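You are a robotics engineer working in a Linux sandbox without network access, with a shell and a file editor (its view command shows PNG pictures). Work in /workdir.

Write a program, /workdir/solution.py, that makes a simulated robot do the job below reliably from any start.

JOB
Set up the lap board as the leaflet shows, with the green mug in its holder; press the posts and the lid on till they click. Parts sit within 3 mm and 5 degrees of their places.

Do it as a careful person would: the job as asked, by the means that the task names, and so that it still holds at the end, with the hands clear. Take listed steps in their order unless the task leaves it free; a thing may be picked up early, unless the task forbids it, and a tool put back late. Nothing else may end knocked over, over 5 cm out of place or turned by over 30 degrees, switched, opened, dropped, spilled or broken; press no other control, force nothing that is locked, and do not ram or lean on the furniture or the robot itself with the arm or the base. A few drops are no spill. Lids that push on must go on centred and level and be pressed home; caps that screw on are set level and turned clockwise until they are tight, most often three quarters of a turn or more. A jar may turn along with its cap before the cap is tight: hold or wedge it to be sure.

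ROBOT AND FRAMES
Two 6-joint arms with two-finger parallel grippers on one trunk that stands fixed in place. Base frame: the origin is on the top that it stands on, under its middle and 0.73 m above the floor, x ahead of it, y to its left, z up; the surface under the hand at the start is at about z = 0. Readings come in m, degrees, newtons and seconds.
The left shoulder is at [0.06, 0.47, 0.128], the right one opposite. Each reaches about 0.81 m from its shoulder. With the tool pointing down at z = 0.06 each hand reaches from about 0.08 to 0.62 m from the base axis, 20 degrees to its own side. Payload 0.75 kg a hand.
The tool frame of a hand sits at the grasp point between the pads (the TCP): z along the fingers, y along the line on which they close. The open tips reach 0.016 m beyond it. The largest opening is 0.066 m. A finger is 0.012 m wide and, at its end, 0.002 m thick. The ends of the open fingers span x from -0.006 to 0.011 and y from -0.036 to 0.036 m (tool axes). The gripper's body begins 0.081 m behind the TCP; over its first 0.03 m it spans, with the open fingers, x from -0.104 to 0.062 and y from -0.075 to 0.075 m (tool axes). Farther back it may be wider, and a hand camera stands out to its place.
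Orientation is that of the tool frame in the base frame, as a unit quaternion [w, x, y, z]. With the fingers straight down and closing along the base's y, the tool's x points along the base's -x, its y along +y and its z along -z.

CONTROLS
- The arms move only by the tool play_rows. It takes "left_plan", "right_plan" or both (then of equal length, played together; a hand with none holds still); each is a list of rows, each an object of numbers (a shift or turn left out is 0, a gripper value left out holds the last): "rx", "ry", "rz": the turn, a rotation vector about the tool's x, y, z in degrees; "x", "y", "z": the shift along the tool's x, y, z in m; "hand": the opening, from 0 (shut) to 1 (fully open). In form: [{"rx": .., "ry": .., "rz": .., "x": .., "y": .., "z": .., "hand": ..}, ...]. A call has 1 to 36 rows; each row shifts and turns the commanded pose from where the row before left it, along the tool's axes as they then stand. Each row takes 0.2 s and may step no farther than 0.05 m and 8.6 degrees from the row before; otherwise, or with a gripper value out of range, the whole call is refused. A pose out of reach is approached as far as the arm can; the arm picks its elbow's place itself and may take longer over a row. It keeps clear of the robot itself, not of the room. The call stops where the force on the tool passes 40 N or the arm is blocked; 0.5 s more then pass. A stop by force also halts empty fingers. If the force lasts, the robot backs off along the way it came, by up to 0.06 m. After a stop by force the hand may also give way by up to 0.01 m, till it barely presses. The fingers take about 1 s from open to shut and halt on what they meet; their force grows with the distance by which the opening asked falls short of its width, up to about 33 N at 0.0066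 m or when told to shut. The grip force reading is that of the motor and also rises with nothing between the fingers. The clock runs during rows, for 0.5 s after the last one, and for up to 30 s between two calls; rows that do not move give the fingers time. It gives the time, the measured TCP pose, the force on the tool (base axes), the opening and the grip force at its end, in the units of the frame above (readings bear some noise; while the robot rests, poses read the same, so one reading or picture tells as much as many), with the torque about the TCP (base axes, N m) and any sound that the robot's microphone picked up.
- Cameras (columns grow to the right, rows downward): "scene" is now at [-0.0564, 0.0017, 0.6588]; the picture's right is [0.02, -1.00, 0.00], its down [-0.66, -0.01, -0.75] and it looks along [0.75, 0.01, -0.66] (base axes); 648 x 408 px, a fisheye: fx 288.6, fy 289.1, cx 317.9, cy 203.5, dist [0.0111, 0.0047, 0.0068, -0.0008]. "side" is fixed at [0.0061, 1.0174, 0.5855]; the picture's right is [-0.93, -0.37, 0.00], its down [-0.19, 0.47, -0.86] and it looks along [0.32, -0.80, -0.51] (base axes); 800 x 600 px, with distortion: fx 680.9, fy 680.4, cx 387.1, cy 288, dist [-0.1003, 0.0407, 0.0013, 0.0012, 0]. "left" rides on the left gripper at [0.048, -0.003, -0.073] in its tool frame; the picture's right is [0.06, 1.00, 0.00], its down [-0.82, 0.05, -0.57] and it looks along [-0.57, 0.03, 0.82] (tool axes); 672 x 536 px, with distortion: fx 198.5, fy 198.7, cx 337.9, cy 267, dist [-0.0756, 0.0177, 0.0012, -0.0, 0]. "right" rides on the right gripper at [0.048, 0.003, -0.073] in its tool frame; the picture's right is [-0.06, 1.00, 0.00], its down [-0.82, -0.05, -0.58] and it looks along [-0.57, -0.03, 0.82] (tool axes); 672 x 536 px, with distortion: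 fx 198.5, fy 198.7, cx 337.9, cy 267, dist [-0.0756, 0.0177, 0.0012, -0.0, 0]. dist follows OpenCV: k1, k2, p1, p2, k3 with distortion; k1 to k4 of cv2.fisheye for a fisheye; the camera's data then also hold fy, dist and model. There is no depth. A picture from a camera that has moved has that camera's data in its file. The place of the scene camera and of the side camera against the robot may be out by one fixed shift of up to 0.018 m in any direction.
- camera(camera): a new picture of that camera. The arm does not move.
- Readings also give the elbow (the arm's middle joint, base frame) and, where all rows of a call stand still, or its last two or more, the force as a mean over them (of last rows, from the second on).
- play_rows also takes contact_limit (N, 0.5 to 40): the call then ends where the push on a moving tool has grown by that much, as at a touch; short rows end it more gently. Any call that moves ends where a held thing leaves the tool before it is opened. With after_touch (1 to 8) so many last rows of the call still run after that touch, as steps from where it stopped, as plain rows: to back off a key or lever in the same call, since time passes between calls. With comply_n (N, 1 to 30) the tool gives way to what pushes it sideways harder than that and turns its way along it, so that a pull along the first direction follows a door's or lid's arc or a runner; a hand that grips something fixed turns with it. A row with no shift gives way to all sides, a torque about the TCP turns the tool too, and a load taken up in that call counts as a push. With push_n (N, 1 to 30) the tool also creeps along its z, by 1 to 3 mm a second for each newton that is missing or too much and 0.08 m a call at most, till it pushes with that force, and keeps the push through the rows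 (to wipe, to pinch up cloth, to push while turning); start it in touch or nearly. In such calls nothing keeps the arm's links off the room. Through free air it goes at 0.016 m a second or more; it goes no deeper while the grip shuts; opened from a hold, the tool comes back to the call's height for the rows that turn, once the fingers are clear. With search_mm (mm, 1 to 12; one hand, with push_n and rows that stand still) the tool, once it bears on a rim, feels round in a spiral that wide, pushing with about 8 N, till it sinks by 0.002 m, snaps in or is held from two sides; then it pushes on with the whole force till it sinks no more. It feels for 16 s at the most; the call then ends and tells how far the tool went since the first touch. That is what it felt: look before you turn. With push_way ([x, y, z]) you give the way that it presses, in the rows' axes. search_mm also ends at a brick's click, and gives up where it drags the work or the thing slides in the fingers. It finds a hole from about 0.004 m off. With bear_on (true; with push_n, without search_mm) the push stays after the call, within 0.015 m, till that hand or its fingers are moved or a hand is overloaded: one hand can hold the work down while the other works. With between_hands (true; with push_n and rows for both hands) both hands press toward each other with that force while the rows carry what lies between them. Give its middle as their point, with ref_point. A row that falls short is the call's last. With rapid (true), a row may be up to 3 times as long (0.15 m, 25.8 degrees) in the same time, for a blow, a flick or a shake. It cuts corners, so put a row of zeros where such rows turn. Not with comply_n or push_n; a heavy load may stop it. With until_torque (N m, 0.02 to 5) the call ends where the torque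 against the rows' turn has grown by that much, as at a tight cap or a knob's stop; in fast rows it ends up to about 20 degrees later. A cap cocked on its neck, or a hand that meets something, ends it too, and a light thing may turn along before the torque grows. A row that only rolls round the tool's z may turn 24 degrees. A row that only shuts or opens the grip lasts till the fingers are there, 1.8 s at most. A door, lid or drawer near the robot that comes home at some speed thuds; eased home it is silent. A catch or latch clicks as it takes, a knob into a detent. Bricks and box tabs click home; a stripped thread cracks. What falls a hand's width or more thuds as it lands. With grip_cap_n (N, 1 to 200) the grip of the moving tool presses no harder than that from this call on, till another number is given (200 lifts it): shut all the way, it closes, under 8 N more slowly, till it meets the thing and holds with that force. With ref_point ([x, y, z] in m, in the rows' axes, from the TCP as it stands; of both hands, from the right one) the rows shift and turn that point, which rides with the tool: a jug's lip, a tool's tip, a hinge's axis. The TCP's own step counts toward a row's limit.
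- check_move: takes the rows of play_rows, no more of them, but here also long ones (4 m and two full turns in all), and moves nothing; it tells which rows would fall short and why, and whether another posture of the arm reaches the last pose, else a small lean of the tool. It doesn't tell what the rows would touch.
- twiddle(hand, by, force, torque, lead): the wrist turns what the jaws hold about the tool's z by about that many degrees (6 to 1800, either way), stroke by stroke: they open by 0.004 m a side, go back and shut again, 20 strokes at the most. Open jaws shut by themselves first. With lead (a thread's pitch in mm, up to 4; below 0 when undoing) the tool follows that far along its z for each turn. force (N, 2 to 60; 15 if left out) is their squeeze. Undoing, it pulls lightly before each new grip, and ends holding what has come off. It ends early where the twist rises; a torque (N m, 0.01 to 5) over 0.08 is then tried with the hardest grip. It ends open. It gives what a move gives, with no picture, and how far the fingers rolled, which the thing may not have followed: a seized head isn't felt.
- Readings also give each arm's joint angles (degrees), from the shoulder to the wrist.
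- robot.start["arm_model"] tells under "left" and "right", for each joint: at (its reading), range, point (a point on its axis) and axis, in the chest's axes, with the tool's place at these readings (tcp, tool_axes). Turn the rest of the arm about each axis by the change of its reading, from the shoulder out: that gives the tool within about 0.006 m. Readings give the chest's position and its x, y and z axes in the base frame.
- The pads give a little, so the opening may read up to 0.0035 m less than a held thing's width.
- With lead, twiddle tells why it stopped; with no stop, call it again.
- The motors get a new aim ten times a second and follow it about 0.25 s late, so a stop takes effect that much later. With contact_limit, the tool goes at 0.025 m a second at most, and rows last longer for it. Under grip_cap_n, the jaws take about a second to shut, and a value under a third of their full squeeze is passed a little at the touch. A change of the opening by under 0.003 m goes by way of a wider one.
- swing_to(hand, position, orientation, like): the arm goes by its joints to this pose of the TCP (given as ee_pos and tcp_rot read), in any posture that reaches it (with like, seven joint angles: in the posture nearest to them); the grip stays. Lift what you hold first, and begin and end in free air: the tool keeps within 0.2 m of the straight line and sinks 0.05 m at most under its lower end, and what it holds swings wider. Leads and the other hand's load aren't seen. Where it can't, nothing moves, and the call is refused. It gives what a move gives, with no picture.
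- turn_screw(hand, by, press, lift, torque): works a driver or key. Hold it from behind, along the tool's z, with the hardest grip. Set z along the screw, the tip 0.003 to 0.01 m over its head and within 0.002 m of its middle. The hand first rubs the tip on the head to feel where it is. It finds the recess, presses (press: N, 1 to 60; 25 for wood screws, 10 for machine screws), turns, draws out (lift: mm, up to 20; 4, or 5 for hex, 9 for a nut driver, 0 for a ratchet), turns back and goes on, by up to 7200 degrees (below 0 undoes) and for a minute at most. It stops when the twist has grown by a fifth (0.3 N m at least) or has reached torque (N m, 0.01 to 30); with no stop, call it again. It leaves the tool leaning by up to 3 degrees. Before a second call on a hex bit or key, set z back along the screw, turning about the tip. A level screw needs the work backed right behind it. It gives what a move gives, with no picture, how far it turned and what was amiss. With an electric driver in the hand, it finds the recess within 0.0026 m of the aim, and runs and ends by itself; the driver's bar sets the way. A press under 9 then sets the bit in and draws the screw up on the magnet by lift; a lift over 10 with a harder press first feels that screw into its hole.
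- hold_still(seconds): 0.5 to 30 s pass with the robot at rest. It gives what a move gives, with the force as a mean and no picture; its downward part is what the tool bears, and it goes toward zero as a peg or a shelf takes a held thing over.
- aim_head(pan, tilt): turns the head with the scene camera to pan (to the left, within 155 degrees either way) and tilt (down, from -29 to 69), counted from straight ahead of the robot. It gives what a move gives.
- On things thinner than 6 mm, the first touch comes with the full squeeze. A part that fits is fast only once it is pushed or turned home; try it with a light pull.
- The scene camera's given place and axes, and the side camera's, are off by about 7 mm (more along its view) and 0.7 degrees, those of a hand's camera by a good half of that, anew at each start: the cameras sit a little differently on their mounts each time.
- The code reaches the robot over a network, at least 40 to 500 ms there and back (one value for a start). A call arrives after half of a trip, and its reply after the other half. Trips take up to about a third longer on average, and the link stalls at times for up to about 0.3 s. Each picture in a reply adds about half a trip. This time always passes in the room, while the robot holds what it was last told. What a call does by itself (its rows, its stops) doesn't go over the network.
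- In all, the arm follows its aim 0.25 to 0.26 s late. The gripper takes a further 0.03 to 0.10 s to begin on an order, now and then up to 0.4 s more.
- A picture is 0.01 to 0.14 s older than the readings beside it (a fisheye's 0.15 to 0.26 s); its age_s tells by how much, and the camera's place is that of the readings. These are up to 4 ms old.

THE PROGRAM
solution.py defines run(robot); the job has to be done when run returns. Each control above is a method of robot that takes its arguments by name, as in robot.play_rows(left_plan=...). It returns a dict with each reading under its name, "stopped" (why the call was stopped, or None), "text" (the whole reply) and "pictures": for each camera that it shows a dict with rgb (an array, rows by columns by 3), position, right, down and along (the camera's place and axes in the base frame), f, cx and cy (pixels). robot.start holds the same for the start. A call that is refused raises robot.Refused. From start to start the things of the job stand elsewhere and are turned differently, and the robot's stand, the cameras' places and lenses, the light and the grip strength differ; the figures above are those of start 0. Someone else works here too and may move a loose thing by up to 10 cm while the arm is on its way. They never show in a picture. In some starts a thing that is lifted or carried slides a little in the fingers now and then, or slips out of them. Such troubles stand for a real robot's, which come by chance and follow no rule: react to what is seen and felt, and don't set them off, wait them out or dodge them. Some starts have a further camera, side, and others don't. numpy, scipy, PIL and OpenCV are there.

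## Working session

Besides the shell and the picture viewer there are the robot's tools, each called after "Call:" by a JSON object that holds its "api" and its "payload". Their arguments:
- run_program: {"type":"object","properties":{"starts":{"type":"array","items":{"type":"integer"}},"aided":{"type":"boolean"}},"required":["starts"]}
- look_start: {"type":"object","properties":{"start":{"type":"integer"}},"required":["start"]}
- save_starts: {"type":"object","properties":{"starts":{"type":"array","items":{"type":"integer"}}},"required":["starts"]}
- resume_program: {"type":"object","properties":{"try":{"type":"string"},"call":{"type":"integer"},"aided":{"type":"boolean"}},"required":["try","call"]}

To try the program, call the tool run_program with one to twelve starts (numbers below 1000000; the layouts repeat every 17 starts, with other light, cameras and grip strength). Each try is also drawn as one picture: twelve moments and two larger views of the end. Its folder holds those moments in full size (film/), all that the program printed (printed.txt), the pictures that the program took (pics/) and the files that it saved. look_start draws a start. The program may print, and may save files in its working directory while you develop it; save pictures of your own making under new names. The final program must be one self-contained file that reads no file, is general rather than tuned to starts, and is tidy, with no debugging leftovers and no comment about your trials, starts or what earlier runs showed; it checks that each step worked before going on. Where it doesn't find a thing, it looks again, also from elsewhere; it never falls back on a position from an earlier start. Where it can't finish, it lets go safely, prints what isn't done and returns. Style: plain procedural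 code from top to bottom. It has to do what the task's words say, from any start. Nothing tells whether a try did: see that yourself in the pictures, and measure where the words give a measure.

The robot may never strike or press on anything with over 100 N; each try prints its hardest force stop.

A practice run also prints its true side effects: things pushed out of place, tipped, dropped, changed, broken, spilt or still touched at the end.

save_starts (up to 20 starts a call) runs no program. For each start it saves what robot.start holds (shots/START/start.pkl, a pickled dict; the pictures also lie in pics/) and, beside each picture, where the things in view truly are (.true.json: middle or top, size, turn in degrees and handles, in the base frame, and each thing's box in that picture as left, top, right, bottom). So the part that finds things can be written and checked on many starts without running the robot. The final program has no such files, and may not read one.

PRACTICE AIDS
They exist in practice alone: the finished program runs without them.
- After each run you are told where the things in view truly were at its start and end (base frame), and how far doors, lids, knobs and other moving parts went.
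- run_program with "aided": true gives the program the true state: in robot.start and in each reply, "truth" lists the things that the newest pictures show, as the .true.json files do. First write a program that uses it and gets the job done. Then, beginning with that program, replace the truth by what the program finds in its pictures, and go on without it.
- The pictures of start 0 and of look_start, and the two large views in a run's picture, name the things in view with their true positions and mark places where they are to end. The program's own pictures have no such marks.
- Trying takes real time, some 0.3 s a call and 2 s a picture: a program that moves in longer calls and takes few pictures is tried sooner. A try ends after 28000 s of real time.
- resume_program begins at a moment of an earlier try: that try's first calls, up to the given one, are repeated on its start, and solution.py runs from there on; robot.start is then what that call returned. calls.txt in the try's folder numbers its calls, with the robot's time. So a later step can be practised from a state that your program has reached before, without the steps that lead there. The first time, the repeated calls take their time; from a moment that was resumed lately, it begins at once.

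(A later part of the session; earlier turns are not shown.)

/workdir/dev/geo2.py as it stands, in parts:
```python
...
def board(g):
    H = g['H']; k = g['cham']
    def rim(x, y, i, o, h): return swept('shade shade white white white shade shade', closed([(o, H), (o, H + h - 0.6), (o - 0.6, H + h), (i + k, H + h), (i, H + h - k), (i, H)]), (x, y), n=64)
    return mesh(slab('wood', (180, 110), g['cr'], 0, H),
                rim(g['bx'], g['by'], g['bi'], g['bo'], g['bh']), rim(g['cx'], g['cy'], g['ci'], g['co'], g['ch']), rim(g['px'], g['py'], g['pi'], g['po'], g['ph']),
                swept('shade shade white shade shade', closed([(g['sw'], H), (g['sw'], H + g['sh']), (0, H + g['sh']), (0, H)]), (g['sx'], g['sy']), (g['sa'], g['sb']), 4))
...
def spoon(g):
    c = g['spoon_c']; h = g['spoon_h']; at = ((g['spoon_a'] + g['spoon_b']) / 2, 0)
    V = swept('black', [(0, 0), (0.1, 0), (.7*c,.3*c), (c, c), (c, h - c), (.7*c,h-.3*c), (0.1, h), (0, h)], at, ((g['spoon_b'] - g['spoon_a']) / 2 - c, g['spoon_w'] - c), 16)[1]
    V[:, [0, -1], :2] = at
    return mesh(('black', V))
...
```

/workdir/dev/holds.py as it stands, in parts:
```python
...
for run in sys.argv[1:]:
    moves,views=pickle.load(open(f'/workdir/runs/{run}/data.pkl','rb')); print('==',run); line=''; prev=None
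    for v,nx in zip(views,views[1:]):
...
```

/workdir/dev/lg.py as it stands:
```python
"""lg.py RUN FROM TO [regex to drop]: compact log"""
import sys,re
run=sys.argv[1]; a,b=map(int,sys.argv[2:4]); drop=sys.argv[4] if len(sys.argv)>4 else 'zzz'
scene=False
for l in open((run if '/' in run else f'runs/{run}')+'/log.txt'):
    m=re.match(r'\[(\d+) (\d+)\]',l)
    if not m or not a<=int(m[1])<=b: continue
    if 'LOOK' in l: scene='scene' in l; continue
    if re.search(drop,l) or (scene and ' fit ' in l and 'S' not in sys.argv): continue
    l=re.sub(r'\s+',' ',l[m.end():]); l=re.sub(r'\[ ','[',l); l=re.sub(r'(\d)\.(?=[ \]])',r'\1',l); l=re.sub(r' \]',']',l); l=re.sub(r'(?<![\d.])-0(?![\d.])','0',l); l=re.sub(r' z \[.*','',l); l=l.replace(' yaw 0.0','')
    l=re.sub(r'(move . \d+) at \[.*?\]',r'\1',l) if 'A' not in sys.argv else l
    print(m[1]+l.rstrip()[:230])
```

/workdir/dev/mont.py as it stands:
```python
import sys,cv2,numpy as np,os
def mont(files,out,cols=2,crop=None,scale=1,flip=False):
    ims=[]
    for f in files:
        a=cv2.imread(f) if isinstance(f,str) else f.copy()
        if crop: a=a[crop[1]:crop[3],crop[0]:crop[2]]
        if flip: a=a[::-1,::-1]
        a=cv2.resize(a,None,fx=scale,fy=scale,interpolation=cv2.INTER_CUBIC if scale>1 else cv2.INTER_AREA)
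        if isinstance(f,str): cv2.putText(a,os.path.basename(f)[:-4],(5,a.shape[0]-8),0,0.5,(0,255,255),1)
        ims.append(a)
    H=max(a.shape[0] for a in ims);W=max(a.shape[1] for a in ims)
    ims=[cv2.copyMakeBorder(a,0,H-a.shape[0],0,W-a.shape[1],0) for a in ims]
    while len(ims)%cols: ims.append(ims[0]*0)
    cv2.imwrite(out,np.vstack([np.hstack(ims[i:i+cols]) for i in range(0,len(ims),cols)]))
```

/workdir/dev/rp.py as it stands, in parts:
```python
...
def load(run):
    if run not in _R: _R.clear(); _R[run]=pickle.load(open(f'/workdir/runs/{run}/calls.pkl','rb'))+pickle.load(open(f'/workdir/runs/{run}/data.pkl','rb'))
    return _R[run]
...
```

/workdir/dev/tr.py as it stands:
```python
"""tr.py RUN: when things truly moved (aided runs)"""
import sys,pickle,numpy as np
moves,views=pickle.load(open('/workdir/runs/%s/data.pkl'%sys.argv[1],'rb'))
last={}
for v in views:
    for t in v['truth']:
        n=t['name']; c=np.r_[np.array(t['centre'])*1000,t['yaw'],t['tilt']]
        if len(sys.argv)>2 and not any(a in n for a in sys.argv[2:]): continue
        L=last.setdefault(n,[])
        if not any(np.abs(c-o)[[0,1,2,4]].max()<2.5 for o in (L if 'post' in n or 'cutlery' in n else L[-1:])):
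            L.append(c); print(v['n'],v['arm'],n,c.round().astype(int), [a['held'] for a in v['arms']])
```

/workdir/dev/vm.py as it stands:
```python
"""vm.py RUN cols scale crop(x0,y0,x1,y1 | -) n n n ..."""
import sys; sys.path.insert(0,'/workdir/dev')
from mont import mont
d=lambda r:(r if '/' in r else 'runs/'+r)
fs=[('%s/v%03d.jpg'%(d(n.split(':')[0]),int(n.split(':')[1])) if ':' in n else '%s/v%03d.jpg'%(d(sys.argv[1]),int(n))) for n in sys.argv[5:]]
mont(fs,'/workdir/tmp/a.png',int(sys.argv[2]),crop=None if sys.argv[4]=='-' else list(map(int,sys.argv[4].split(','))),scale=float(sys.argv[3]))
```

Call:
{"api": "run_program", "payload": {"starts": [18,19,3,22,6,7,8,10], "aided": true}}

```text
start 18: the program ran to its end; ended at 759 s after 581 calls; force stops 1, the hardest at 40 N; side effects: none; picture: runs/010_start18/film.png
truly, at the start (base frame, m): lap board middle [0.289, -0.006, 0.014], turned -85.0 degrees; holder ring middle [0.341, 0.441, 0.008], turned 51.0 degrees; grip pad middle [0.293, -0.282, 0.006], turned -92.0 degrees; trial mug middle [0.416, -0.438, 0.063], turned -29.0 degrees; long straw middle [0.288, -0.465, 0.1], turned -112.0 degrees; scoop bowl middle [0.34, 0.262, 0.023], turned -93.0 degrees; pill cup middle [0.508, 0.265, 0.019], turned 146.0 degrees; thick-handled spoon middle [0.525, -0.285, 0.013], turned -170.0 degrees; holder post middle [0.185, 0.32, 0.04], turned 89.0 degrees; holder post middle [0.088, 0.242, 0.04], turned -92.0 degrees; holder post middle [0.128, 0.363, 0.04], turned -15.0 degrees; mug lid middle [0.055, -0.277, 0.016], turned 1.0 degrees; leaflet middle [0.559, -0.021, 0.133], turned -88.0 degrees; straw block middle [0.288, -0.465, 0.023], turned -112.0 degrees
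truly, at the end (base frame, m): lap board middle [0.288, -0.006, 0.014], turned -85.0 degrees; holder ring middle [0.32, -0.1, 0.084], turned -85.0 degrees; grip pad middle [0.31, -0.102, 0.024], turned -76.0 degrees; trial mug middle [0.31, -0.101, 0.092], turned 39.0 degrees; long straw middle [0.311, -0.101, 0.128], turned -53.0 degrees; scoop bowl middle [0.313, 0.097, 0.041], turned -80.0 degrees; pill cup middle [0.357, 0.004, 0.037], turned 101.0 degrees; thick-handled spoon middle [0.212, 0.048, 0.031], turned -84.0 degrees; holder post middle [0.366, -0.097, 0.058], turned -155.0 degrees; holder post middle [0.286, -0.154, 0.058], turned -176.0 degrees; holder post middle [0.276, -0.056, 0.058], turned -149.0 degrees; mug lid middle [0.31, -0.101, 0.163], turned -34.0 degrees; straw block middle [0.287, -0.465, 0.023], turned -112.0 degrees
Trouble: the fingers missed the ring
Trouble: the ring is not between the fingers
Trouble: the left hand does not get to its place
The lap board is set up.

start 19: the program ran to its end; ended at 801 s after 468 calls; force stops 0; side effects: none; picture: runs/010_start19/film.png
truly, at the start (base frame, m): lap board middle [0.242, 0.023, 0.014], turned -179.0 degrees; holder ring middle [0.45, 0.428, 0.008], turned 148.0 degrees; grip pad middle [0.431, -0.478, 0.006], turned -167.0 degrees; trial mug middle [0.185, -0.314, 0.063], turned 86.0 degrees; long straw middle [0.419, -0.339, 0.1], turned -118.0 degrees; scoop bowl middle [0.326, 0.26, 0.023], turned -92.0 degrees; pill cup middle [0.134, 0.354, 0.019], turned -80.0 degrees; thick-handled spoon middle [0.228, -0.183, 0.013], turned 0.0 degrees; holder post middle [0.414, 0.199, 0.04], turned 76.0 degrees; holder post middle [0.152, 0.164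, 0.04], turned -8.0 degrees; holder post middle [0.56, 0.304, 0.04], turned -129.0 degrees; mug lid middle [0.304, -0.287, 0.016], turned -106.0 degrees; leaflet middle [0.547, 0.057, 0.133], turned -90.0 degrees; straw block middle [0.419, -0.339, 0.023], turned -118.0 degrees
truly, at the end (base frame, m): lap board middle [0.242, 0.023, 0.014], turned -179.0 degrees; holder ring middle [0.135, 0.013, 0.084], turned 61.0 degrees; grip pad middle [0.146, 0.009, 0.024], turned -97.0 degrees; trial mug middle [0.144, 0.007, 0.092], turned 77.0 degrees; long straw middle [0.144, 0.006, 0.128], turned -57.0 degrees; scoop bowl middle [0.342, -0.01, 0.041], turned -49.0 degrees; pill cup middle [0.246, -0.048, 0.037], turned -8.0 degrees; thick-handled spoon middle [0.302, 0.096, 0.031], turned -179.0 degrees; holder post middle [0.193, 0.038, 0.058], turned -23.0 degrees; holder post middle [0.146, -0.049, 0.058], turned -7.0 degrees; holder post middle [0.095, 0.036, 0.058], turned 124.0 degrees; mug lid middle [0.144, 0.007, 0.163], turned -64.0 degrees; straw block middle [0.419, -0.341, 0.023], turned -119.0 degrees
The lap board is set up.

start 3: the program ran to its end; ended at 598 s after 459 calls; force stops 0; side effects: none; picture: runs/010_start3/film.png
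truly, at the start (base frame, m): lap board middle [0.324, 0.078, 0.014], turned -89.0 degrees; holder ring middle [0.082, 0.263, 0.008], turned 109.0 degrees; grip pad middle [0.146, -0.08, 0.006], turned 172.0 degrees; trial mug middle [0.393, -0.366, 0.063], turned -106.0 degrees; long straw middle [0.231, -0.228, 0.1], turned -53.0 degrees; scoop bowl middle [0.364, 0.369, 0.023], turned -4.0 degrees; pill cup middle [0.313, 0.539, 0.019], turned -144.0 degrees; thick-handled spoon middle [0.354, -0.146, 0.013], turned 3.0 degrees; holder post middle [0.227, 0.343, 0.04], turned 122.0 degrees; holder post middle [0.573, 0.358, 0.04], turned 43.0 degrees; holder post middle [0.231, 0.393, 0.04], turned -81.0 degrees; mug lid middle [0.101, -0.321, 0.016], turned 50.0 degrees; straw block middle [0.231, -0.228, 0.023], turned -53.0 degrees; leaflet middle [0.569, -0.033, 0.133], turned -92.0 degrees
truly, at the end (base frame, m): lap board middle [0.324, 0.078, 0.014], turned -89.0 degrees; holder ring middle [0.333, -0.03, 0.084], turned 151.0 degrees; grip pad middle [0.337, -0.021, 0.024], turned 153.0 degrees; trial mug middle [0.338, -0.022, 0.092], turned -27.0 degrees; long straw middle [0.339, -0.022, 0.128], turned -49.0 degrees; scoop bowl middle [0.357, 0.178, 0.041], turned -6.0 degrees; pill cup middle [0.393, 0.081, 0.037], turned -133.0 degrees; thick-handled spoon middle [0.251, 0.136, 0.031], turned -89.0 degrees; holder post middle [0.395, -0.019, 0.058], turned -177.0 degrees; holder post middle [0.31, -0.07, 0.058], turned -35.0 degrees; holder post middle [0.308, 0.029, 0.058], turned -120.0 degrees; mug lid middle [0.338, -0.022, 0.163], turned 131.0 degrees; cutlery grip middle [0.35, -0.726, 0.054], turned -99.0 degrees; straw block middle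 [0.23, -0.229, 0.023], turned -53.0 degrees
The lap board is set up.

start 22: the program ran to its end; ended at 991 s after 659 calls; force stops 0; side effects: none; picture: runs/010_start22/film.png
truly, at the start (base frame, m): lap board middle [0.258, 0.083, 0.014], turned 90.0 degrees; holder ring middle [0.333, 0.545, 0.008], turned 7.0 degrees; grip pad middle [0.263, -0.423, 0.006], turned -155.0 degrees; trial mug middle [0.129, -0.265, 0.063], turned -132.0 degrees; long straw middle [0.365, -0.292, 0.1], turned -100.0 degrees; scoop bowl middle [0.394, 0.357, 0.023], turned -88.0 degrees; pill cup middle [0.202, 0.406, 0.019], turned -76.0 degrees; thick-handled spoon middle [0.261, -0.135, 0.013], turned 1.0 degrees; holder post middle [0.447, 0.199, 0.04], turned 47.0 degrees; holder post middle [0.429, 0.133, 0.04], turned -67.0 degrees; holder post middle [0.462, 0.489, 0.04], turned 56.0 degrees; mug lid middle [0.261, -0.241, 0.016], turned -102.0 degrees; straw block middle [0.365, -0.292, 0.023], turned -100.0 degrees; leaflet middle [0.587, 0.128, 0.133], turned -91.0 degrees
truly, at the end (base frame, m): lap board middle [0.256, 0.079, 0.014], turned 90.0 degrees; holder ring middle [0.249, 0.187, 0.084], turned -30.0 degrees; grip pad middle [0.244, 0.176, 0.024], turned 165.0 degrees; trial mug middle [0.243, 0.178, 0.092], turned -155.0 degrees; long straw middle [0.244, 0.179, 0.128], turned 16.0 degrees; scoop bowl middle [0.222, -0.022, 0.041], turned 162.0 degrees; pill cup middle [0.185, 0.078, 0.037], turned -135.0 degrees; thick-handled spoon middle [0.329, 0.019, 0.031], turned 90.0 degrees; holder post middle [0.186, 0.176, 0.058], turned 77.0 degrees; holder post middle [0.271, 0.226, 0.058], turned -105.0 degrees;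 holder post middle [0.272, 0.128, 0.058], turned -4.0 degrees; mug lid middle [0.243, 0.178, 0.163], turned 21.0 degrees; straw block middle [0.367, -0.293, 0.023], turned -100.0 degrees; cutlery grip middle [0.35, -0.726, 0.054], turned -99.0 degrees
Trouble: the mug does not go into its place
Trouble: the straw does not go into its place
The lap board is set up.

start 6: the program ran to its end; ended at 751 s after 479 calls; force stops 0; side effects: none; picture: runs/010_start6/film.png
truly, at the start (base frame, m): lap board middle [0.341, 0.006, 0.014], turned -96.0 degrees; holder ring middle [0.115, 0.319, 0.008], turned 115.0 degrees; grip pad middle [0.337, -0.487, 0.006], turned -7.0 degrees; trial mug middle [0.404, -0.381, 0.063], turned 61.0 degrees; long straw middle [0.249, -0.436, 0.1], turned -93.0 degrees; scoop bowl middle [0.365, 0.301, 0.023], turned -120.0 degrees; pill cup middle [0.555, 0.267, 0.019], turned -39.0 degrees; thick-handled spoon middle [0.307, -0.229, 0.013], turned -3.0 degrees; holder post middle [0.361, 0.456, 0.04], turned 127.0 degrees; holder post middle [0.077, 0.045, 0.04], turned 21.0 degrees; holder post middle [0.51, 0.331, 0.04], turned 73.0 degrees; mug lid middle [0.276, -0.345, 0.016], turned -6.0 degrees; leaflet middle [0.596, -0.037, 0.133], turned -88.0 degrees; straw block middle [0.249, -0.436, 0.023], turned -93.0 degrees
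truly, at the end (base frame, m): lap board middle [0.341, 0.007, 0.014], turned -96.0 degrees; holder ring middle [0.353, -0.094, 0.084], turned -96.0 degrees; grip pad middle [0.342, -0.091, 0.024], turned 71.0 degrees; trial mug middle [0.341, -0.093, 0.092], turned 118.0 degrees; long straw middle [0.341, -0.092, 0.128], turned -49.0 degrees; scoop bowl middle [0.387, 0.102, 0.041], turned 175.0 degrees; pill cup middle [0.412, 0.001, 0.037], turned -86.0 degrees; thick-handled spoon middle [0.276, 0.073, 0.031], turned -96.0 degrees; holder post middle [0.319, -0.04, 0.058], turned 71.0 degrees; holder post middle [0.399, -0.099, 0.058], turned -45.0 degrees; holder post middle [0.308, -0.138, 0.058], turned 27.0 degrees; mug lid middle [0.341, -0.093, 0.163], turned 8.0 degrees; straw block middle [0.249, -0.436, 0.023], turned -93.0 degrees
The lap board is set up.

start 7: the program ran to its end; ended at 735 s after 428 calls; force stops 0; side effects: none; picture: runs/010_start7/film.png
truly, at the start (base frame, m): lap board middle [0.337, -0.03, 0.014], turned -89.0 degrees; holder ring middle [0.408, 0.459, 0.008], turned -126.0 degrees; grip pad middle [0.36, -0.354, 0.006], turned -10.0 degrees; trial mug middle [0.209, -0.451, 0.063], turned -46.0 degrees; long straw middle [0.215, -0.327, 0.1], turned -101.0 degrees; scoop bowl middle [0.369, 0.268, 0.023], turned 86.0 degrees; pill cup middle [0.469, 0.264, 0.019], turned 81.0 degrees; thick-handled spoon middle [0.311, -0.252, 0.013], turned -4.0 degrees; holder post middle [0.175, 0.343, 0.04], turned 100.0 degrees; holder post middle [0.194, 0.228, 0.04], turned 64.0 degrees; holder post middle [0.139, 0.018, 0.04], turned 1.0 degrees; mug lid middle [0.555, -0.402, 0.016], turned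 54.0 degrees; leaflet middle [0.576, -0.007, 0.133], turned -89.0 degrees; straw block middle [0.215, -0.327, 0.023], turned -101.0 degrees; cutlery grip middle [0.35, -0.826, 0.054], turned -99.0 degrees
truly, at the end (base frame, m): lap board middle [0.337, -0.03, 0.014], turned -89.0 degrees; holder ring middle [0.361, -0.127, 0.084], turned -89.0 degrees; grip pad middle [0.351, -0.126, 0.024], turned 20.0 degrees; trial mug middle [0.35, -0.126, 0.092], turned -58.0 degrees; long straw middle [0.35, -0.126, 0.128], turned -89.0 degrees; scoop bowl middle [0.37, 0.071, 0.041], turned 105.0 degrees; pill cup middle [0.407, -0.027, 0.037], turned 12.0 degrees; thick-handled spoon middle [0.263, 0.03, 0.031], turned -89.0 degrees; holder post middle [0.321, -0.078, 0.058], turned 69.0 degrees; holder post middle [0.407, -0.126, 0.058], turned -26.0 degrees; holder post middle [0.323, -0.177, 0.058], turned 21.0 degrees; mug lid middle [0.35, -0.126, 0.163], turned 93.0 degrees; straw block middle [0.215, -0.328, 0.023], turned -101.0 degrees
The lap board is set up.

start 8: the program ran to its end; ended at 797 s after 454 calls; force stops 0; side effects: none; picture: runs/010_start8/film.png
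truly, at the start (base frame, m): lap board middle [0.349, 0.074, 0.014], turned -88.0 degrees; holder ring middle [0.213, 0.555, 0.008], turned 105.0 degrees; grip pad middle [0.264, -0.295, 0.006], turned -126.0 degrees; trial mug middle [0.244, -0.423, 0.063], turned 35.0 degrees; long straw middle [0.364, -0.301, 0.1], turned -80.0 degrees; scoop bowl middle [0.307, 0.388, 0.023], turned -96.0 degrees; pill cup middle [0.499, 0.33, 0.019], turned -123.0 degrees; thick-handled spoon middle [0.303, -0.164, 0.013], turned -1.0 degrees; holder post middle [0.105, 0.117, 0.04], turned -167.0 degrees; holder post middle [0.529, 0.261, 0.04], turned -157.0 degrees; holder post middle [0.432, 0.455, 0.04], turned -55.0 degrees; mug lid middle [0.12, -0.183, 0.016], turned -93.0 degrees; leaflet middle [0.589, -0.039, 0.133], turned -90.0 degrees; straw block middle [0.364, -0.301, 0.023], turned -80.0 degrees
truly, at the end (base frame, m): lap board middle [0.349, 0.074, 0.014], turned -88.0 degrees; holder ring middle [0.376, -0.023, 0.084], turned -88.0 degrees; grip pad middle [0.364, -0.023, 0.024], turned -114.0 degrees; trial mug middle [0.365, -0.024, 0.092], turned 29.0 degrees; long straw middle [0.365, -0.024, 0.128], turned -58.0 degrees; scoop bowl middle [0.381, 0.175, 0.041], turned -86.0 degrees; pill cup middle [0.418, 0.079, 0.037], turned -73.0 degrees; thick-handled spoon middle [0.275, 0.131, 0.031], turned -88.0 degrees; holder post middle [0.338, -0.074, 0.058], turned 176.0 degrees; holder post middle [0.334, 0.025, 0.058], turned 165.0 degrees; holder post middle [0.422, -0.022, 0.058], turned -93.0 degrees; mug lid middle [0.365, -0.024, 0.163], turned -128.0 degrees; straw block middle [0.363, -0.301, 0.023], turned -80.0 degrees; cutlery grip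 middle [0.35, -0.726, 0.054], turned -99.0 degrees
The lap board is set up.

start 10: the program ran to its end; ended at 624 s after 441 calls; force stops 0; side effects: none; picture: runs/010_start10/film.png
truly, at the start (base frame, m): lap board middle [0.262, -0.005, 0.014], turned 165.0 degrees; holder ring middle [0.412, 0.464, 0.008], turned 123.0 degrees; grip pad middle [0.196, -0.489, 0.006], turned 146.0 degrees; trial mug middle [0.353, -0.352, 0.063], turned -83.0 degrees; long straw middle [0.464, -0.353, 0.1], turned -55.0 degrees; scoop bowl middle [0.295, 0.292, 0.023], turned -98.0 degrees; pill cup middle [0.427, 0.281, 0.019], turned -31.0 degrees; thick-handled spoon middle [0.289, -0.236, 0.013], turned -4.0 degrees; holder post middle [0.273, 0.488, 0.04], turned 168.0 degrees; holder post middle [0.093, 0.188, 0.04], turned -125.0 degrees; holder post middle [0.054, 0.247, 0.04], turned -95.0 degrees; mug lid middle [0.086, -0.297, 0.016], turned -23.0 degrees; leaflet middle [0.593, -0.015, 0.133], turned -86.0 degrees; straw block middle [0.464, -0.353, 0.023], turned -55.0 degrees
truly, at the end (base frame, m): lap board middle [0.262, -0.004, 0.014], turned 165.0 degrees; holder ring middle [0.161, 0.0, 0.084], turned 165.0 degrees; grip pad middle [0.163, 0.009, 0.024], turned -139.0 degrees; trial mug middle [0.164, 0.01, 0.092], turned -8.0 degrees; long straw middle [0.164, 0.01, 0.128], turned 3.0 degrees; scoop bowl middle [0.35, -0.063, 0.041], turned -52.0 degrees; pill cup middle [0.245, -0.071, 0.037], turned -74.0 degrees; thick-handled spoon middle [0.337, 0.049, 0.031], turned 165.0 degrees; holder post middle [0.149, -0.045, 0.058], turned 54.0 degrees; holder post middle [0.219, 0.025, 0.058], turned -39.0 degrees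; holder post middle [0.124, 0.05, 0.058], turned -40.0 degrees; mug lid middle [0.164, 0.01, 0.163], turned -8.0 degrees; straw block middle [0.464, -0.353, 0.023], turned -55.0 degrees
The lap board is set up.
```

```bash
cd /workdir; ls runs/010_start18 | grep -v '^v[0-9]' ; ls runs/010_start18/film runs/010_start18/pics | head -30 | tr '\n' ' '; du -sh runs; df -h /workdir | tail -1
```

```text
calls.pkl
calls.txt
data.pkl
film
film.png
log.txt
pics
printed.txt
solution.py
runs/010_start18/film: 00_0s.png 01_39s.png 02_82s.png 03_129s.png 04_175s.png 05_259s.png 06_332s.png 07_469s.png 08_541s.png 09_605s.png 10_702s.png 11_759s.png  runs/010_start18/pics: 000_left.json 000_left.png 000_right.json 000_right.png 000_scene.json 000_scene.png 000_side.json 000_side.png 011_scene.json 011_scene.png 014_scene.json 014_scene.png 017_left.json 017_left.png 021_left.json 1.9G	runs
/dev/vda        252G  3.5G   78G   5% /
```

View /workdir/runs/010_start18/film.png

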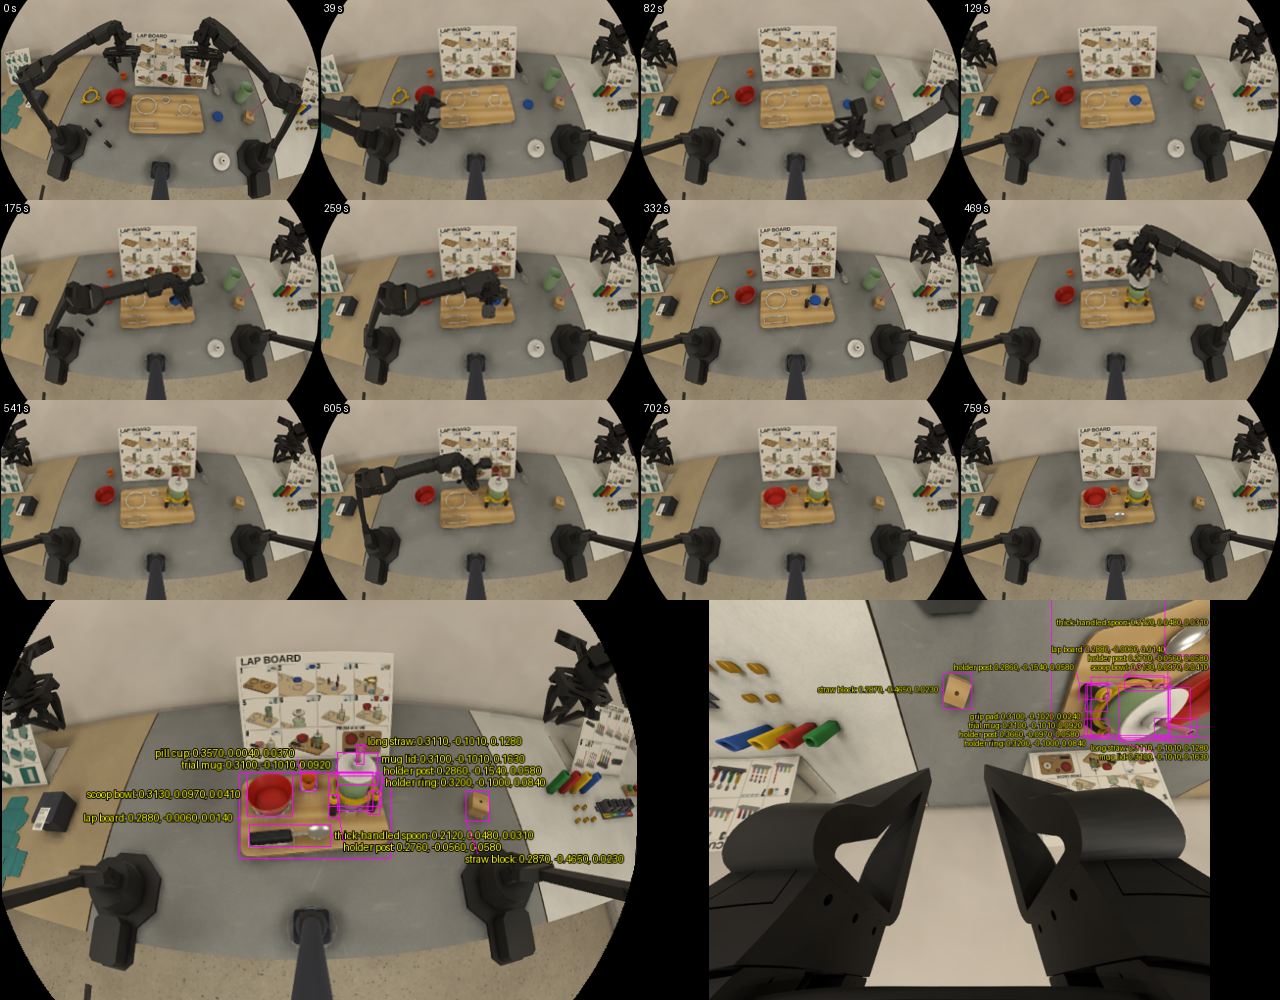

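```bash
cd /workdir && cat > dev/score.py <<'E'
"""score.py RUN.. (aided) or, on stdin, lines: start board(x y yaw) pad mug straw bowl cup spoon(x y yaw) 3 posts lid, in mm"""
import sys,pickle,numpy as np
from scipy.optimize import least_squares
H=np.array([98,12.]); L=[H+57*np.array([np.cos(a),np.sin(a)]) for a in np.radians([90,210,330])]
AT=dict(pad=H,mug=H,straw=H,bowl=(-100,35),cup=(-2,70),spoon=(-60,-72),lid=H)
Z=dict(pad=24,mug=92,straw=128,bowl=41,cup=37,spoon=31,lid=163,ring=84,post=58,board=14)
K={'lap board':'board','holder ring':'ring','grip pad':'pad','trial mug':'mug','long straw':'straw','scoop bowl':'bowl','pill cup':'cup','thick-handled spoon':'spoon','holder post':'post','mug lid':'lid'}
def loc(b,p): c,s=np.cos(np.radians(b[2])),np.sin(np.radians(b[2])); d=np.subtract(p[:2],b[:2]); return np.array([c*d[0]+s*d[1],c*d[1]-s*d[0]])
def score(tag,b0,P,posts,extra=''):
    b=least_squares(lambda b:np.concatenate([b-b0]+[min((loc(b,p)-l for l in L),key=np.linalg.norm) for p in posts]),b0).x
    e={k:loc(b,P[k])-AT[k] for k in AT if k in P}; pe=max(min(np.linalg.norm(loc(b,p)-l) for l in L) for p in posts)
    print(tag,' '.join('%s %.1f'%(k,np.hypot(*v)) for k,v in e.items()),'posts(%d) %.1f'%(len(posts),pe),'spoon',e['spoon'].round(1),'yaw %.0f'%((P['spoon'][2]-b[2]+180)%360-180),extra)
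for run in sys.argv[1:]:
    moves,views=pickle.load(open(f'/workdir/runs/{run}/data.pkl','rb')); P={};posts=[];ex=''
    for v in views[::-1]:
        for t in v['truth']:
            k=K.get(t['name']); p=[*np.multiply(t['centre'][:2],1000),t['yaw']]
            if not k or k in P or k=='post' and (abs(t['centre'][2]-.058)>.004 or any(np.hypot(p[0]-q[0],p[1]-q[1])<20 for q in posts) or v is not views[-1]): continue
            if k=='post': posts.append(p)
            else: P[k]=p
            if t['tilt']>1 or abs(t['centre'][2]*1000-Z[k])>1.1: ex+=' %s tilt %d z %+d'%(k,t['tilt'],t['centre'][2]*1000-Z[k])
    score(run,np.array(P['board']),P,posts,ex)
if len(sys.argv)==1:
    for l in sys.stdin:
        v=list(map(float,l.split())); P=dict(pad=v[4:6],mug=v[6:8],straw=v[8:10],bowl=v[10:12],cup=v[12:14],spoon=v[14:17],lid=v[23:25])
        score(int(v[0]),np.array(v[1:4]),P,[v[17:19],v[19:21],v[21:23]])
E
python dev/score.py $(cd runs; ls -d 010_*); for s in 18 22; do grep -E "TROUBLE|stopped|IS_FAST|REFUSED" runs/010_start$s/log.txt | cut -c1-260; done; grep -c "SEAT" runs/010_*/log.txt | tr '\n' ' '
```

```text
010_start10 pad 1.4 mug 0.1 straw 0.1 bowl 0.9 cup 1.2 spoon 1.8 lid 0.1 posts(3) 0.4 spoon [1.1 1.4] yaw 0 
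010_start18 pad 0.8 mug 1.5 straw 2.2 bowl 0.3 cup 1.4 spoon 1.7 lid 1.5 posts(3) 0.4 spoon [-0.9  1.5] yaw 1 
010_start19 pad 1.5 mug 1.5 straw 2.5 bowl 1.1 cup 0.8 spoon 1.4 lid 1.5 posts(3) 0.5 spoon [-1.4  0.1] yaw -0 
010_start22 pad 1.2 mug 1.3 straw 2.5 bowl 0.6 cup 2.0 spoon 0.7 lid 1.3 posts(3) 0.4 spoon [-0.5 -0.5] yaw -1 
010_start3 pad 1.3 mug 2.1 straw 2.4 bowl 0.5 cup 0.9 spoon 0.5 lid 2.1 posts(3) 0.3 spoon [0.5 0.1] yaw -0 
010_start6 pad 1.2 mug 1.3 straw 1.0 bowl 0.1 cup 1.2 spoon 1.2 lid 1.3 posts(3) 0.6 spoon [ 1.2 -0. ] yaw 0 
010_start7 pad 1.3 mug 1.3 straw 1.3 bowl 0.2 cup 0.8 spoon 1.0 lid 1.3 posts(3) 0.5 spoon [-0.7 -0.7] yaw 0 
010_start8 pad 0.9 mug 0.5 straw 0.5 bowl 0.5 cup 1.2 spoon 0.3 lid 0.5 posts(3) 0.6 spoon [ 0.3 -0.1] yaw -0 
[200 292] TEXT play_rows stopped in row 1 (left hand): the force on the tool passed its limit at 40 N (the readings are from after the stop); the commanded pose is now the measured one stops so far: 1, the hardest at 40 N|stopped in row 1 (left hand): the forc
[200 292] TROUBLE pick the fingers missed the ring
[223 321] TROUBLE pick the ring is not between the fingers
[417 563] TROUBLE pick the left hand does not get to its place
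[217 351] TROUBLE place the mug does not go into its place
[419 642] TROUBLE place the straw does not go into its place
runs/010_start10/log.txt:11 runs/010_start18/log.txt:11 runs/010_start19/log.txt:12 runs/010_start22/log.txt:22 runs/010_start3/log.txt:11 runs/010_start6/log.txt:11 runs/010_start7/log.txt:11 runs/010_start8/log.txt:11 
```

```bash
cd /workdir && python dev/lg.py 010_start18 188 240 'search|plan|PARK|TEXT|fit (block|leaflet|mug|cup|straw|lid|spoon|post|pad|bowl|board)|CLEAR|APPR|settle' A | cut -c1-150 | head -40; python dev/tr.py 010_start18 ring cup; python dev/vm.py 010_start18 4 0.46 300,50,1050,750 $(grep LOOK runs/010_start18/log.txt | grep left | awk '{n=substr($NF,2)+0; if (n>188 && n<226 || n>398 && n<418) print n}' | head -8)
```

```text
188 fit ring share 0.91 n 202 moved [2.3 -4.7 2.6 -0.7 -0.4 0] ERR [2.8 -4.8 2.9] yaw 0.1 tilt 0.8/0
189 move l 4 at [357.6 470.4 26.7] miss [-1 -1.2 -1.3] [-0.27 0.09 0.2 0.12 -0.16 -0.73] F [0.7 0.4 1.6] open 30.5
190 move l 3 at [357.1 471.1 10.3] miss [-1.5 -0.6 2.3] [-0.23 -0.63 0.11 0.48 0.54 -0.63] F [-5.6 0 13.4] open 30.3
192 fit ring share 0.74 n 207 moved [0 0.5 2 -0.7 0.4 0.1] ERR [2.9 -4.4 2.5] yaw 0.3 tilt 0.8/0
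193 move l 2 at [357.2 471.3 10.2] miss [-1.2 -0.7 2] [-0.09 -0.47 -0.01 0.01 0.65 -0.02] F [-13.7 -1.5 18] open 30.1
194 move l 2 at [357.2 471.4 10.2] miss [-1.2 -0.6 2] [-0.03 -0.48 -0.02 -0.11 0.67 0.06] F [-14.5 -2 21.5] open 30.0
195 move l 2 at [357.2 471.4 10.2] miss [-1.2 -0.7 2] [-0.05 -0.48 -0.01 -0.1 0.65 0.02] F [-14.1 -2.4 23.1] open 30.0
196 move l 2 at [357.1 471.5 10.2] miss [-1.3 -0.6 2] [0.03 -0.49 0 -0.25 0.66 0.15] F [-16 -2.9 26.2] open 29.9
197 move l 2 at [357.2 471.4 10.2] miss [-1.2 -0.7 2] [0 -0.5 0.04 -0.23 0.59 0.11] F [-16.5 -1.1 27.4] open 30.0
198 move l 2 at [357.1 471.4 10.2] miss [-1.3 -0.6 1.9] [0 -0.46 -0.01 -0.18 0.67 0.15] F [-19 -1.6 29.8] open 29.9
199 move l 2 at [357.1 471.4 10.2] miss [-1.3 -0.6 1.9] [0.02 -0.47 0 -0.25 0.65 0.11] F [-15.5 -2.1 30.8] open 29.9
200 fingers (0,) -> 15.5 0.1
200 TROUBLE pick the fingers missed the ring
202 fingers (23.8,) -> 23.5 0.0
203 move l 5 at [358.8 482.3 74.4] miss [0.5 4.7 4] [1.06 -0.86 0.12 -0.39 -0.15 1.6] F [0.3 0.4 -1.1] open 23.5
204 move l 9 at [263.7 474.8 367] miss [1.4 4.8 6] [1.4 0.08 -1.2 -0.07 -0.01 0.99] F [-0.3 1.4 -1.8] open 23.5
205 SURVEY
207 PICK left ring
208 fingers (30,) -> 29.8 0.1
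209 move l 20 at [380.2 419.5 58.5] miss [-3.8 3.2 0.5] [0.14 -1.01 1.12 0.63 -0.58 -0.69] F [0.6 0 0.7] open 29.8
211 fit ring share 0.88 n 210 moved [1.9 -3.8 2.6 0.2 0.2 -0.1] ERR [1.5 -4.2 2.9] yaw 0.2 tilt 0.3/0
212 move l 4 at [384.8 415.6 29.6] miss [-1.1 3.1 1.6] [0.13 -0.6 0.36 0.72 -0.09 -0.31] F [-0.4 0 0.8] open 29.8
213 move l 2 at [385.9 414.6 30.2] miss [0.1 1.8 2.1] [0.11 -0.51 0.16 0.37 -0.09 0] F [-2 0.2 0.1] open 29.8
214 move l 2 at [387.6 413.3 31.4] miss [1.7 0.6 3.2] [0.04 -0.46 -0.17 0.14 0.05 -0.06] F [-2.1 0.8 0.5] open 29.8
215 move l 2 at [386.2 413.4 31.7] miss [0.1 0.8 3.3] [0.06 -0.51 -0.07 0.19 0.35 -0.07] F [0.1 0.6 0.2] open 29.8
216 move l 2 at [385.7 412.6 31.8] miss [-0.2 0 3.4] [0.08 -0.48 -0.09 -0.1 0.45 -0.07] F [-0.5 -0.4 0.5] open 29.8
217 move l 2 at [386.6 412.6 30.7] miss [0.8 0 2.4] [0 -0.48 0.08 0.01 -0.14 0.11] F [0.3 -1 -0.2] open 29.8
218 move l 2 at [386.9 412.7 30.6] miss [0.9 0.2 2.4] [0.02 -0.46 0.05 0.02 -0.12 -0.13] F [-0.8 0.8 0.6] open 29.8
219 move l 2 at [386.4 412.8 30.6] miss [0.5 0.3 2.4] [0 -0.45 0.04 0.1 0 -0.18] F [-0.2 0.5 0.2] open 29.8
220 move l 2 at [386.5 412.8 30.7] miss [0.6 0.3 2.5] [0.01 -0.46 0.04 0.08 -0.02 -0.15] F [-2 -0.8 -0.4] open 29.8
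221 move l 3 at [387.5 412.8 11.8] miss [1.6 0.3 3.8] [0.02 -0.66 -0.02 0.09 -0.02 0.21] F [0.2 0.5 1.3] open 29.8
223 fit ring share 0.34 n 196 moved [-1.5 -0.7 0.8 0.3 0.1 -0.5] ERR [0.3 -4.5 1] yaw -0.3 tilt 0.3/0
223 TROUBLE pick the ring is not between the fingers
225 move l 5 at [389.4 412.2 73.5] miss [2.3 -0.7 2.1] [-0.05 -0.33 -0.08 -0.12 -0.42 0] F [0.3 0.9 -0.1] open 29.8
226 move l 20 at [261.5 470 367.9] miss [-0.7 0 6.9] [0.52 0.09 -1.47 -0.55 0.69 0.99] F [0 -0.4 -2.2] open 29.8
227 SURVEY
229 PICK left ring
230 fingers (30,) -> 29.8 0.2
231 move l 18 at [309.2 423.9 61.3] miss [-3.8 0.1 3.3] [-0.18 -1.26 0.62 -0.14 0.31 0.35] F [0.2 0.4 1.3] open 29.8
233 fit ring share 0.94 n 200 moved [0.4 0.4 2.5 0.4 -0.8 0.2] ERR [1.8 -3.7 3] yaw 0.3 tilt 0.9/0
9 None holder ring [341 441   8  51   0] [None, None]
9 None pill cup [508 265  19 146   0] [None, None]
207 None holder ring [343 450   8  51   0] [None, None]
256 left holder ring [345 448  64  50   1] ['ring', None]
259 left holder ring [ 318 -101  131  -84    2] ['ring', None]
271 left holder ring [ 319 -101  114  -85    1] ['ring', None]
285 left holder ring [ 320 -101   84  -85    0] [None, None]
447 left pill cup [508 264  73 146   0] ['cup', None]
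450 left pill cup [354   3  64 101   2] ['cup', None]
457 left pill cup [359   3  54 102   2] ['cup', None]
465 left pill cup [356   4  40 101   2] ['cup', None]
469 left pill cup [357   4  37 101   0] [None, None]
```

View /workdir/tmp/a.png

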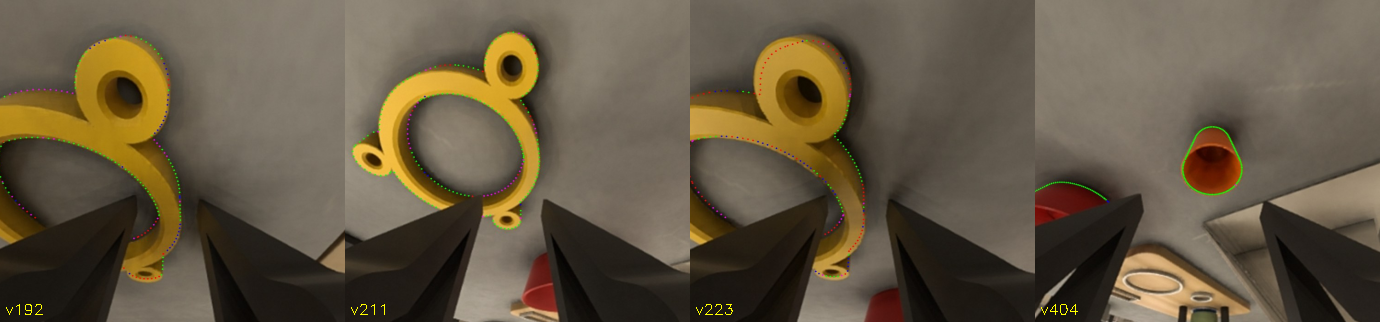

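```bash
cd /workdir && grep settle runs/010_start18/log.txt | sed 's/settle.*bias//' | tr -s ' ' | awk 'NR%5==0' | tr '\n' ';'; echo; python dev/lg.py 010_start22 204 218 'search|plan|PARK|TEXT|fit (block|leaflet|ring|cup|straw|lid|spoon|post|pad|bowl)|CLEAR|APPR|move' | cut -c1-130;  python dev/lg.py 010_start22 305 365 'search|PARK|TEXT|fit (block|leaflet|ring|cup|mug|spoon|post|pad|bowl)|CLEAR|APPR' | cut -c1-135 | head -50
```

```text
[91 140] [-0.02 0.2 -0.3 -0.32 0.3 0.11];[133 199] [ 0.2 -0.13 0.3 0.1 0.05 0.13];[170 255] [ 0.04 -0.02 -0.11 -0.07 0.19 -0.03];[244 350] [ 0.7 -1. 0.12 0.26 0.77 0.55];[296 414] [ 0.38 0.02 -0.06 -0.27 0.12 0.47];[334 459] [-0.19 0.24 -0.12 -0.1 0.03 -0.03];[376 511] [ 0.4 0.65 -0.96 -0.29 0.68 0.27];[460 616] [ 0.31 -1. 0.55 0.96 0.39 -0.22];[529 692] [ 0.31 -0.99 0.35 0.94 0.6 -0.32];[572 746] [-0.04 0.22 -0.24 -0.91 0.34 0.74];
204 fingers (24,) -> 24.4 0.1
208 settle 0 miss [1.2 -1.3 -1.2] [-0.3 0 -0.1] bias [-0.28 0.28 -0.06 -0.26 -0.03 -0.24]
213 settle 2 miss [-0.4 -0.3 -0.3] [0 0 0.4] bias [-0.24 0.32 -0.1 -0.57 0.01 -0.16]
214 fingers (0,) -> 4.0 33.6
217 PLACE right board
217 TROUBLE place the mug does not go into its place
306 plan right straw cost 17.2 tilt 65 [0 0 172]
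306 PICK right straw
307 fingers (34,) -> 33.7 0.1
307 plan right straw cost 17.2 tilt 65 [0 0 172]
308 move r 15 miss [-1.5 2.4 -2] [0.24 0.07 -0.15 0.67 -0.15 0.15] F [-0.3 0.4 0.7] open 33.7
310 fit straw share 1.00 n 102 moved [-3.8 2.7 -0.1 -0.3 0.4 0.4] ERR [-2.5 2 -0.1] tilt 0.5/0
311 move r 5 miss [0.7 1.2 -0.2] [0.02 0.36 -0.33 -0.1 0.18 0.56] F [0.3 1 1.5] open 33.7
311 settle 0 miss [0.7 1.2 -0.2] [0.1 -0.5 -0.3] bias [-0.29 0.11 0.16 0.27 -0.11 -0.1]
312 move r 4 miss [0.5 1 -0.1] [0.09 0.05 0.02 -0.19 -0.17 0.1] F [1 0 1] open 33.7
314 fit straw share 1.00 n 155 moved [1.8 -1.1 -0.3 0 0.5 0] ERR [-0.8 1.4 -0.3] tilt 0.5/0
315 move r 2 miss [0 1.1 -0.6] [0.11 -0.07 0.09 0 -0.32 0.2] F [0.4 3.1 -1.2] open 33.7
316 move r 2 miss [0.5 0.4 -0.4] [-0.05 0 -0.01 0.01 -0.22 0.17] F [-0.5 -0.3 -0.1] open 33.7
316 settle 2 miss [0.2 0.8 -0.1] [0.2 -0.2 0.2] bias [-0.24 0.1 0.2 0.21 -0.37 0.07]
317 fingers (0,) -> 6.7 32.8
318 move r 10 miss [-1.2 -1.3 -0.2] [-0.03 -0.33 0.24 0.33 -0.04 -0.14] F [0.4 0.2 -1.3] open 6.8
320 fit straw share 1.00 n 118 moved [0.6 0.5 0 0 1.1 0.4] ERR [-1.6 2 0] tilt 1.4/1
320 PLACE right lid
321 move r 25 miss [-1.6 -1 0.4] [0.2 -0.33 0.46 -0.32 0.07 -0.15] F [-0.2 0.7 1.8] open 6.8
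323 fit straw share 0.98 n 115 moved [0 0 0 0 1.3 0.2] ERR [2.9 0 2.4] tilt 1.4/1
323 fit board share 0.00 n 0 moved [0 0 0 0 0 0] ERR [2.5 2.9 2.2] yaw 0.4 tilt 0.0/0
323 fit lid share 0.00 n 0 moved [0 0 0 0 0 0] ERR [3.1 2.6 0.7] tilt 0.0/0
324 move r 2 miss [0.1 -0.4 -4.4] [-0.08 -0.44 1.42 0.03 -0.65 0.25] F [0.9 3.4 2.6] open 6.8
325 move r 2 miss [2 0.4 -4.5] [-0.02 0.42 -0.12 -0.54 0.38 0.24] F [0.5 7.6 3.8] open 6.8
326 move r 2 miss [-0.1 0.4 -3.7] [0.04 0.1 0.31 -0.1 0.04 0.01] F [1.2 7.7 3.3] open 6.8
327 move r 2 miss [0.1 0.4 -2.1] [0.03 0.19 -0.08 -0.06 0.19 -0.02] F [1.4 6.8 2.4] open 6.8
328 move r 2 miss [-0.1 -0.5 -0.7] [0.01 -0.01 -0.03 0.12 0.3 -0.07] F [-0.5 2.1 0.6] open 6.8
329 move r 2 miss [-0.3 -0.4 -0.6] [0.02 -0.02 -0.01 0.13 0.25 -0.08] F [1.3 2.1 0.9] open 6.8
329 settle 6 miss [-0.1 0 -1.6] [-0.7 0.2 -0.2] bias [-0.18 -0.04 0.82 0.07 -0.17 0.08]
331 fit straw share 0.98 n 115 moved [0 0 0 0 0.3 0] ERR [2.2 -0.6 2.8] tilt 1.0/1
331 fit board share 0.00 n 0 moved [0 0 0 0 0 0] ERR [2.5 2.9 2.2] yaw 0.4 tilt 0.0/0
331 fit lid share 0.00 n 0 moved [0 0 0 0 0 0] ERR [3.1 2.6 0.7] tilt 0.0/0
332 move r 2 miss [0 0.9 -0.2] [0.02 0.17 -0.17 -0.06 -0.1 0.21] F [1.8 8 3.8] open 6.8
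333 move r 2 miss [0.7 -0.1 1.1] [0.02 -0.04 0.05 -0.47 -0.18 0.11] F [0.8 0.8 0.6] open 6.8
334 move r 2 miss [-1.3 0.6 0] [0.01 0 -0.03 0.54 -0.09 -0.24] F [0.4 0.6 -1.1] open 6.8
335 move r 2 miss [-0.8 -0.1 -0.4] [0.02 -0.04 0.02 0.25 0.12 -0.2] F [0.3 4.5 2.3] open 6.8
336 move r 2 miss [-0.8 0.4 -0.1] [0 -0.01 0.01 0.35 -0.08 -0.25] F [0.4 5.4 2.5] open 6.8
337 move r 2 miss [0.4 0.2 -0.5] [-0.04 -0.02 0.2 -0.06 -0.25 0.25] F [1.1 5.3 2.5] open 6.8
337 settle 6 miss [-0.1 0.8 -0.4] [-0.6 0.3 -0.2] bias [-0.18 -0.02 0.84 0.26 -0.37 0.04]
337 SEAT right
338 move r 3 miss [0.5 -1.9 9] [0.05 -0.4 -0.5 -0.59 0.16 0.37] F [0.3 5.9 5.4] open 6.8
339 move r 9 miss [-2.4 -1.7 9] [0.18 -0.8 0.27 -0.33 -0.52 0.04] F [-0.9 -6.6 -2.1] open 6.8
340 move r 3 miss [0.2 -2.5 9] [-0.06 -0.65 -0.15 0.01 -0.07 -0.03] F [-0.7 -4.4 -0.3] open 6.8
341 move r 9 miss [-3 -1.2 9.7] [0.35 -0.77 0.27 -1.08 -0.63 0.91] F [-0.9 -5.2 0.8] open 6.8
342 move r 3 miss [-2.3 -0.9 9.4] [0.21 -0.51 -0.3 -0.3 -0.23 -0.03] F [-0.4 -3.5 2.9] open 6.8
343 move r 4 miss [-0.6 -1.9 2.8] [0.08 -0.74 1.02 -0.54 -0.57 0.49] F [-1 -7.4 -4.4] open 6.8
344 move r 4 miss [-0.4 -1.8 1.8] [0.05 -0.26 0 -0.03 0.41 -0.11] F [0.6 1.5 2] open 6.8
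346 fit straw share 1.00 n 115 moved [0.1 0 0 0 -1.1 0.1] ERR [3.1 0.8 2.1] tilt 1.1/2
346 fit board share 0.00 n 0 moved [0 0 0 0 0 0] ERR [2.5 2.9 2.2] yaw 0.4 tilt 0.0/0
346 fit lid share 0.00 n 0 moved [0 0 0 0 0 0] ERR [3.1 2.6 0.7] tilt 0.0/0
347 move r 2 miss [-0.1 -0.2 2.2] [0.01 -0.21 0.19 -0.17 -0.37 0.12] F [-0.3 1 0.8] open 6.8
```

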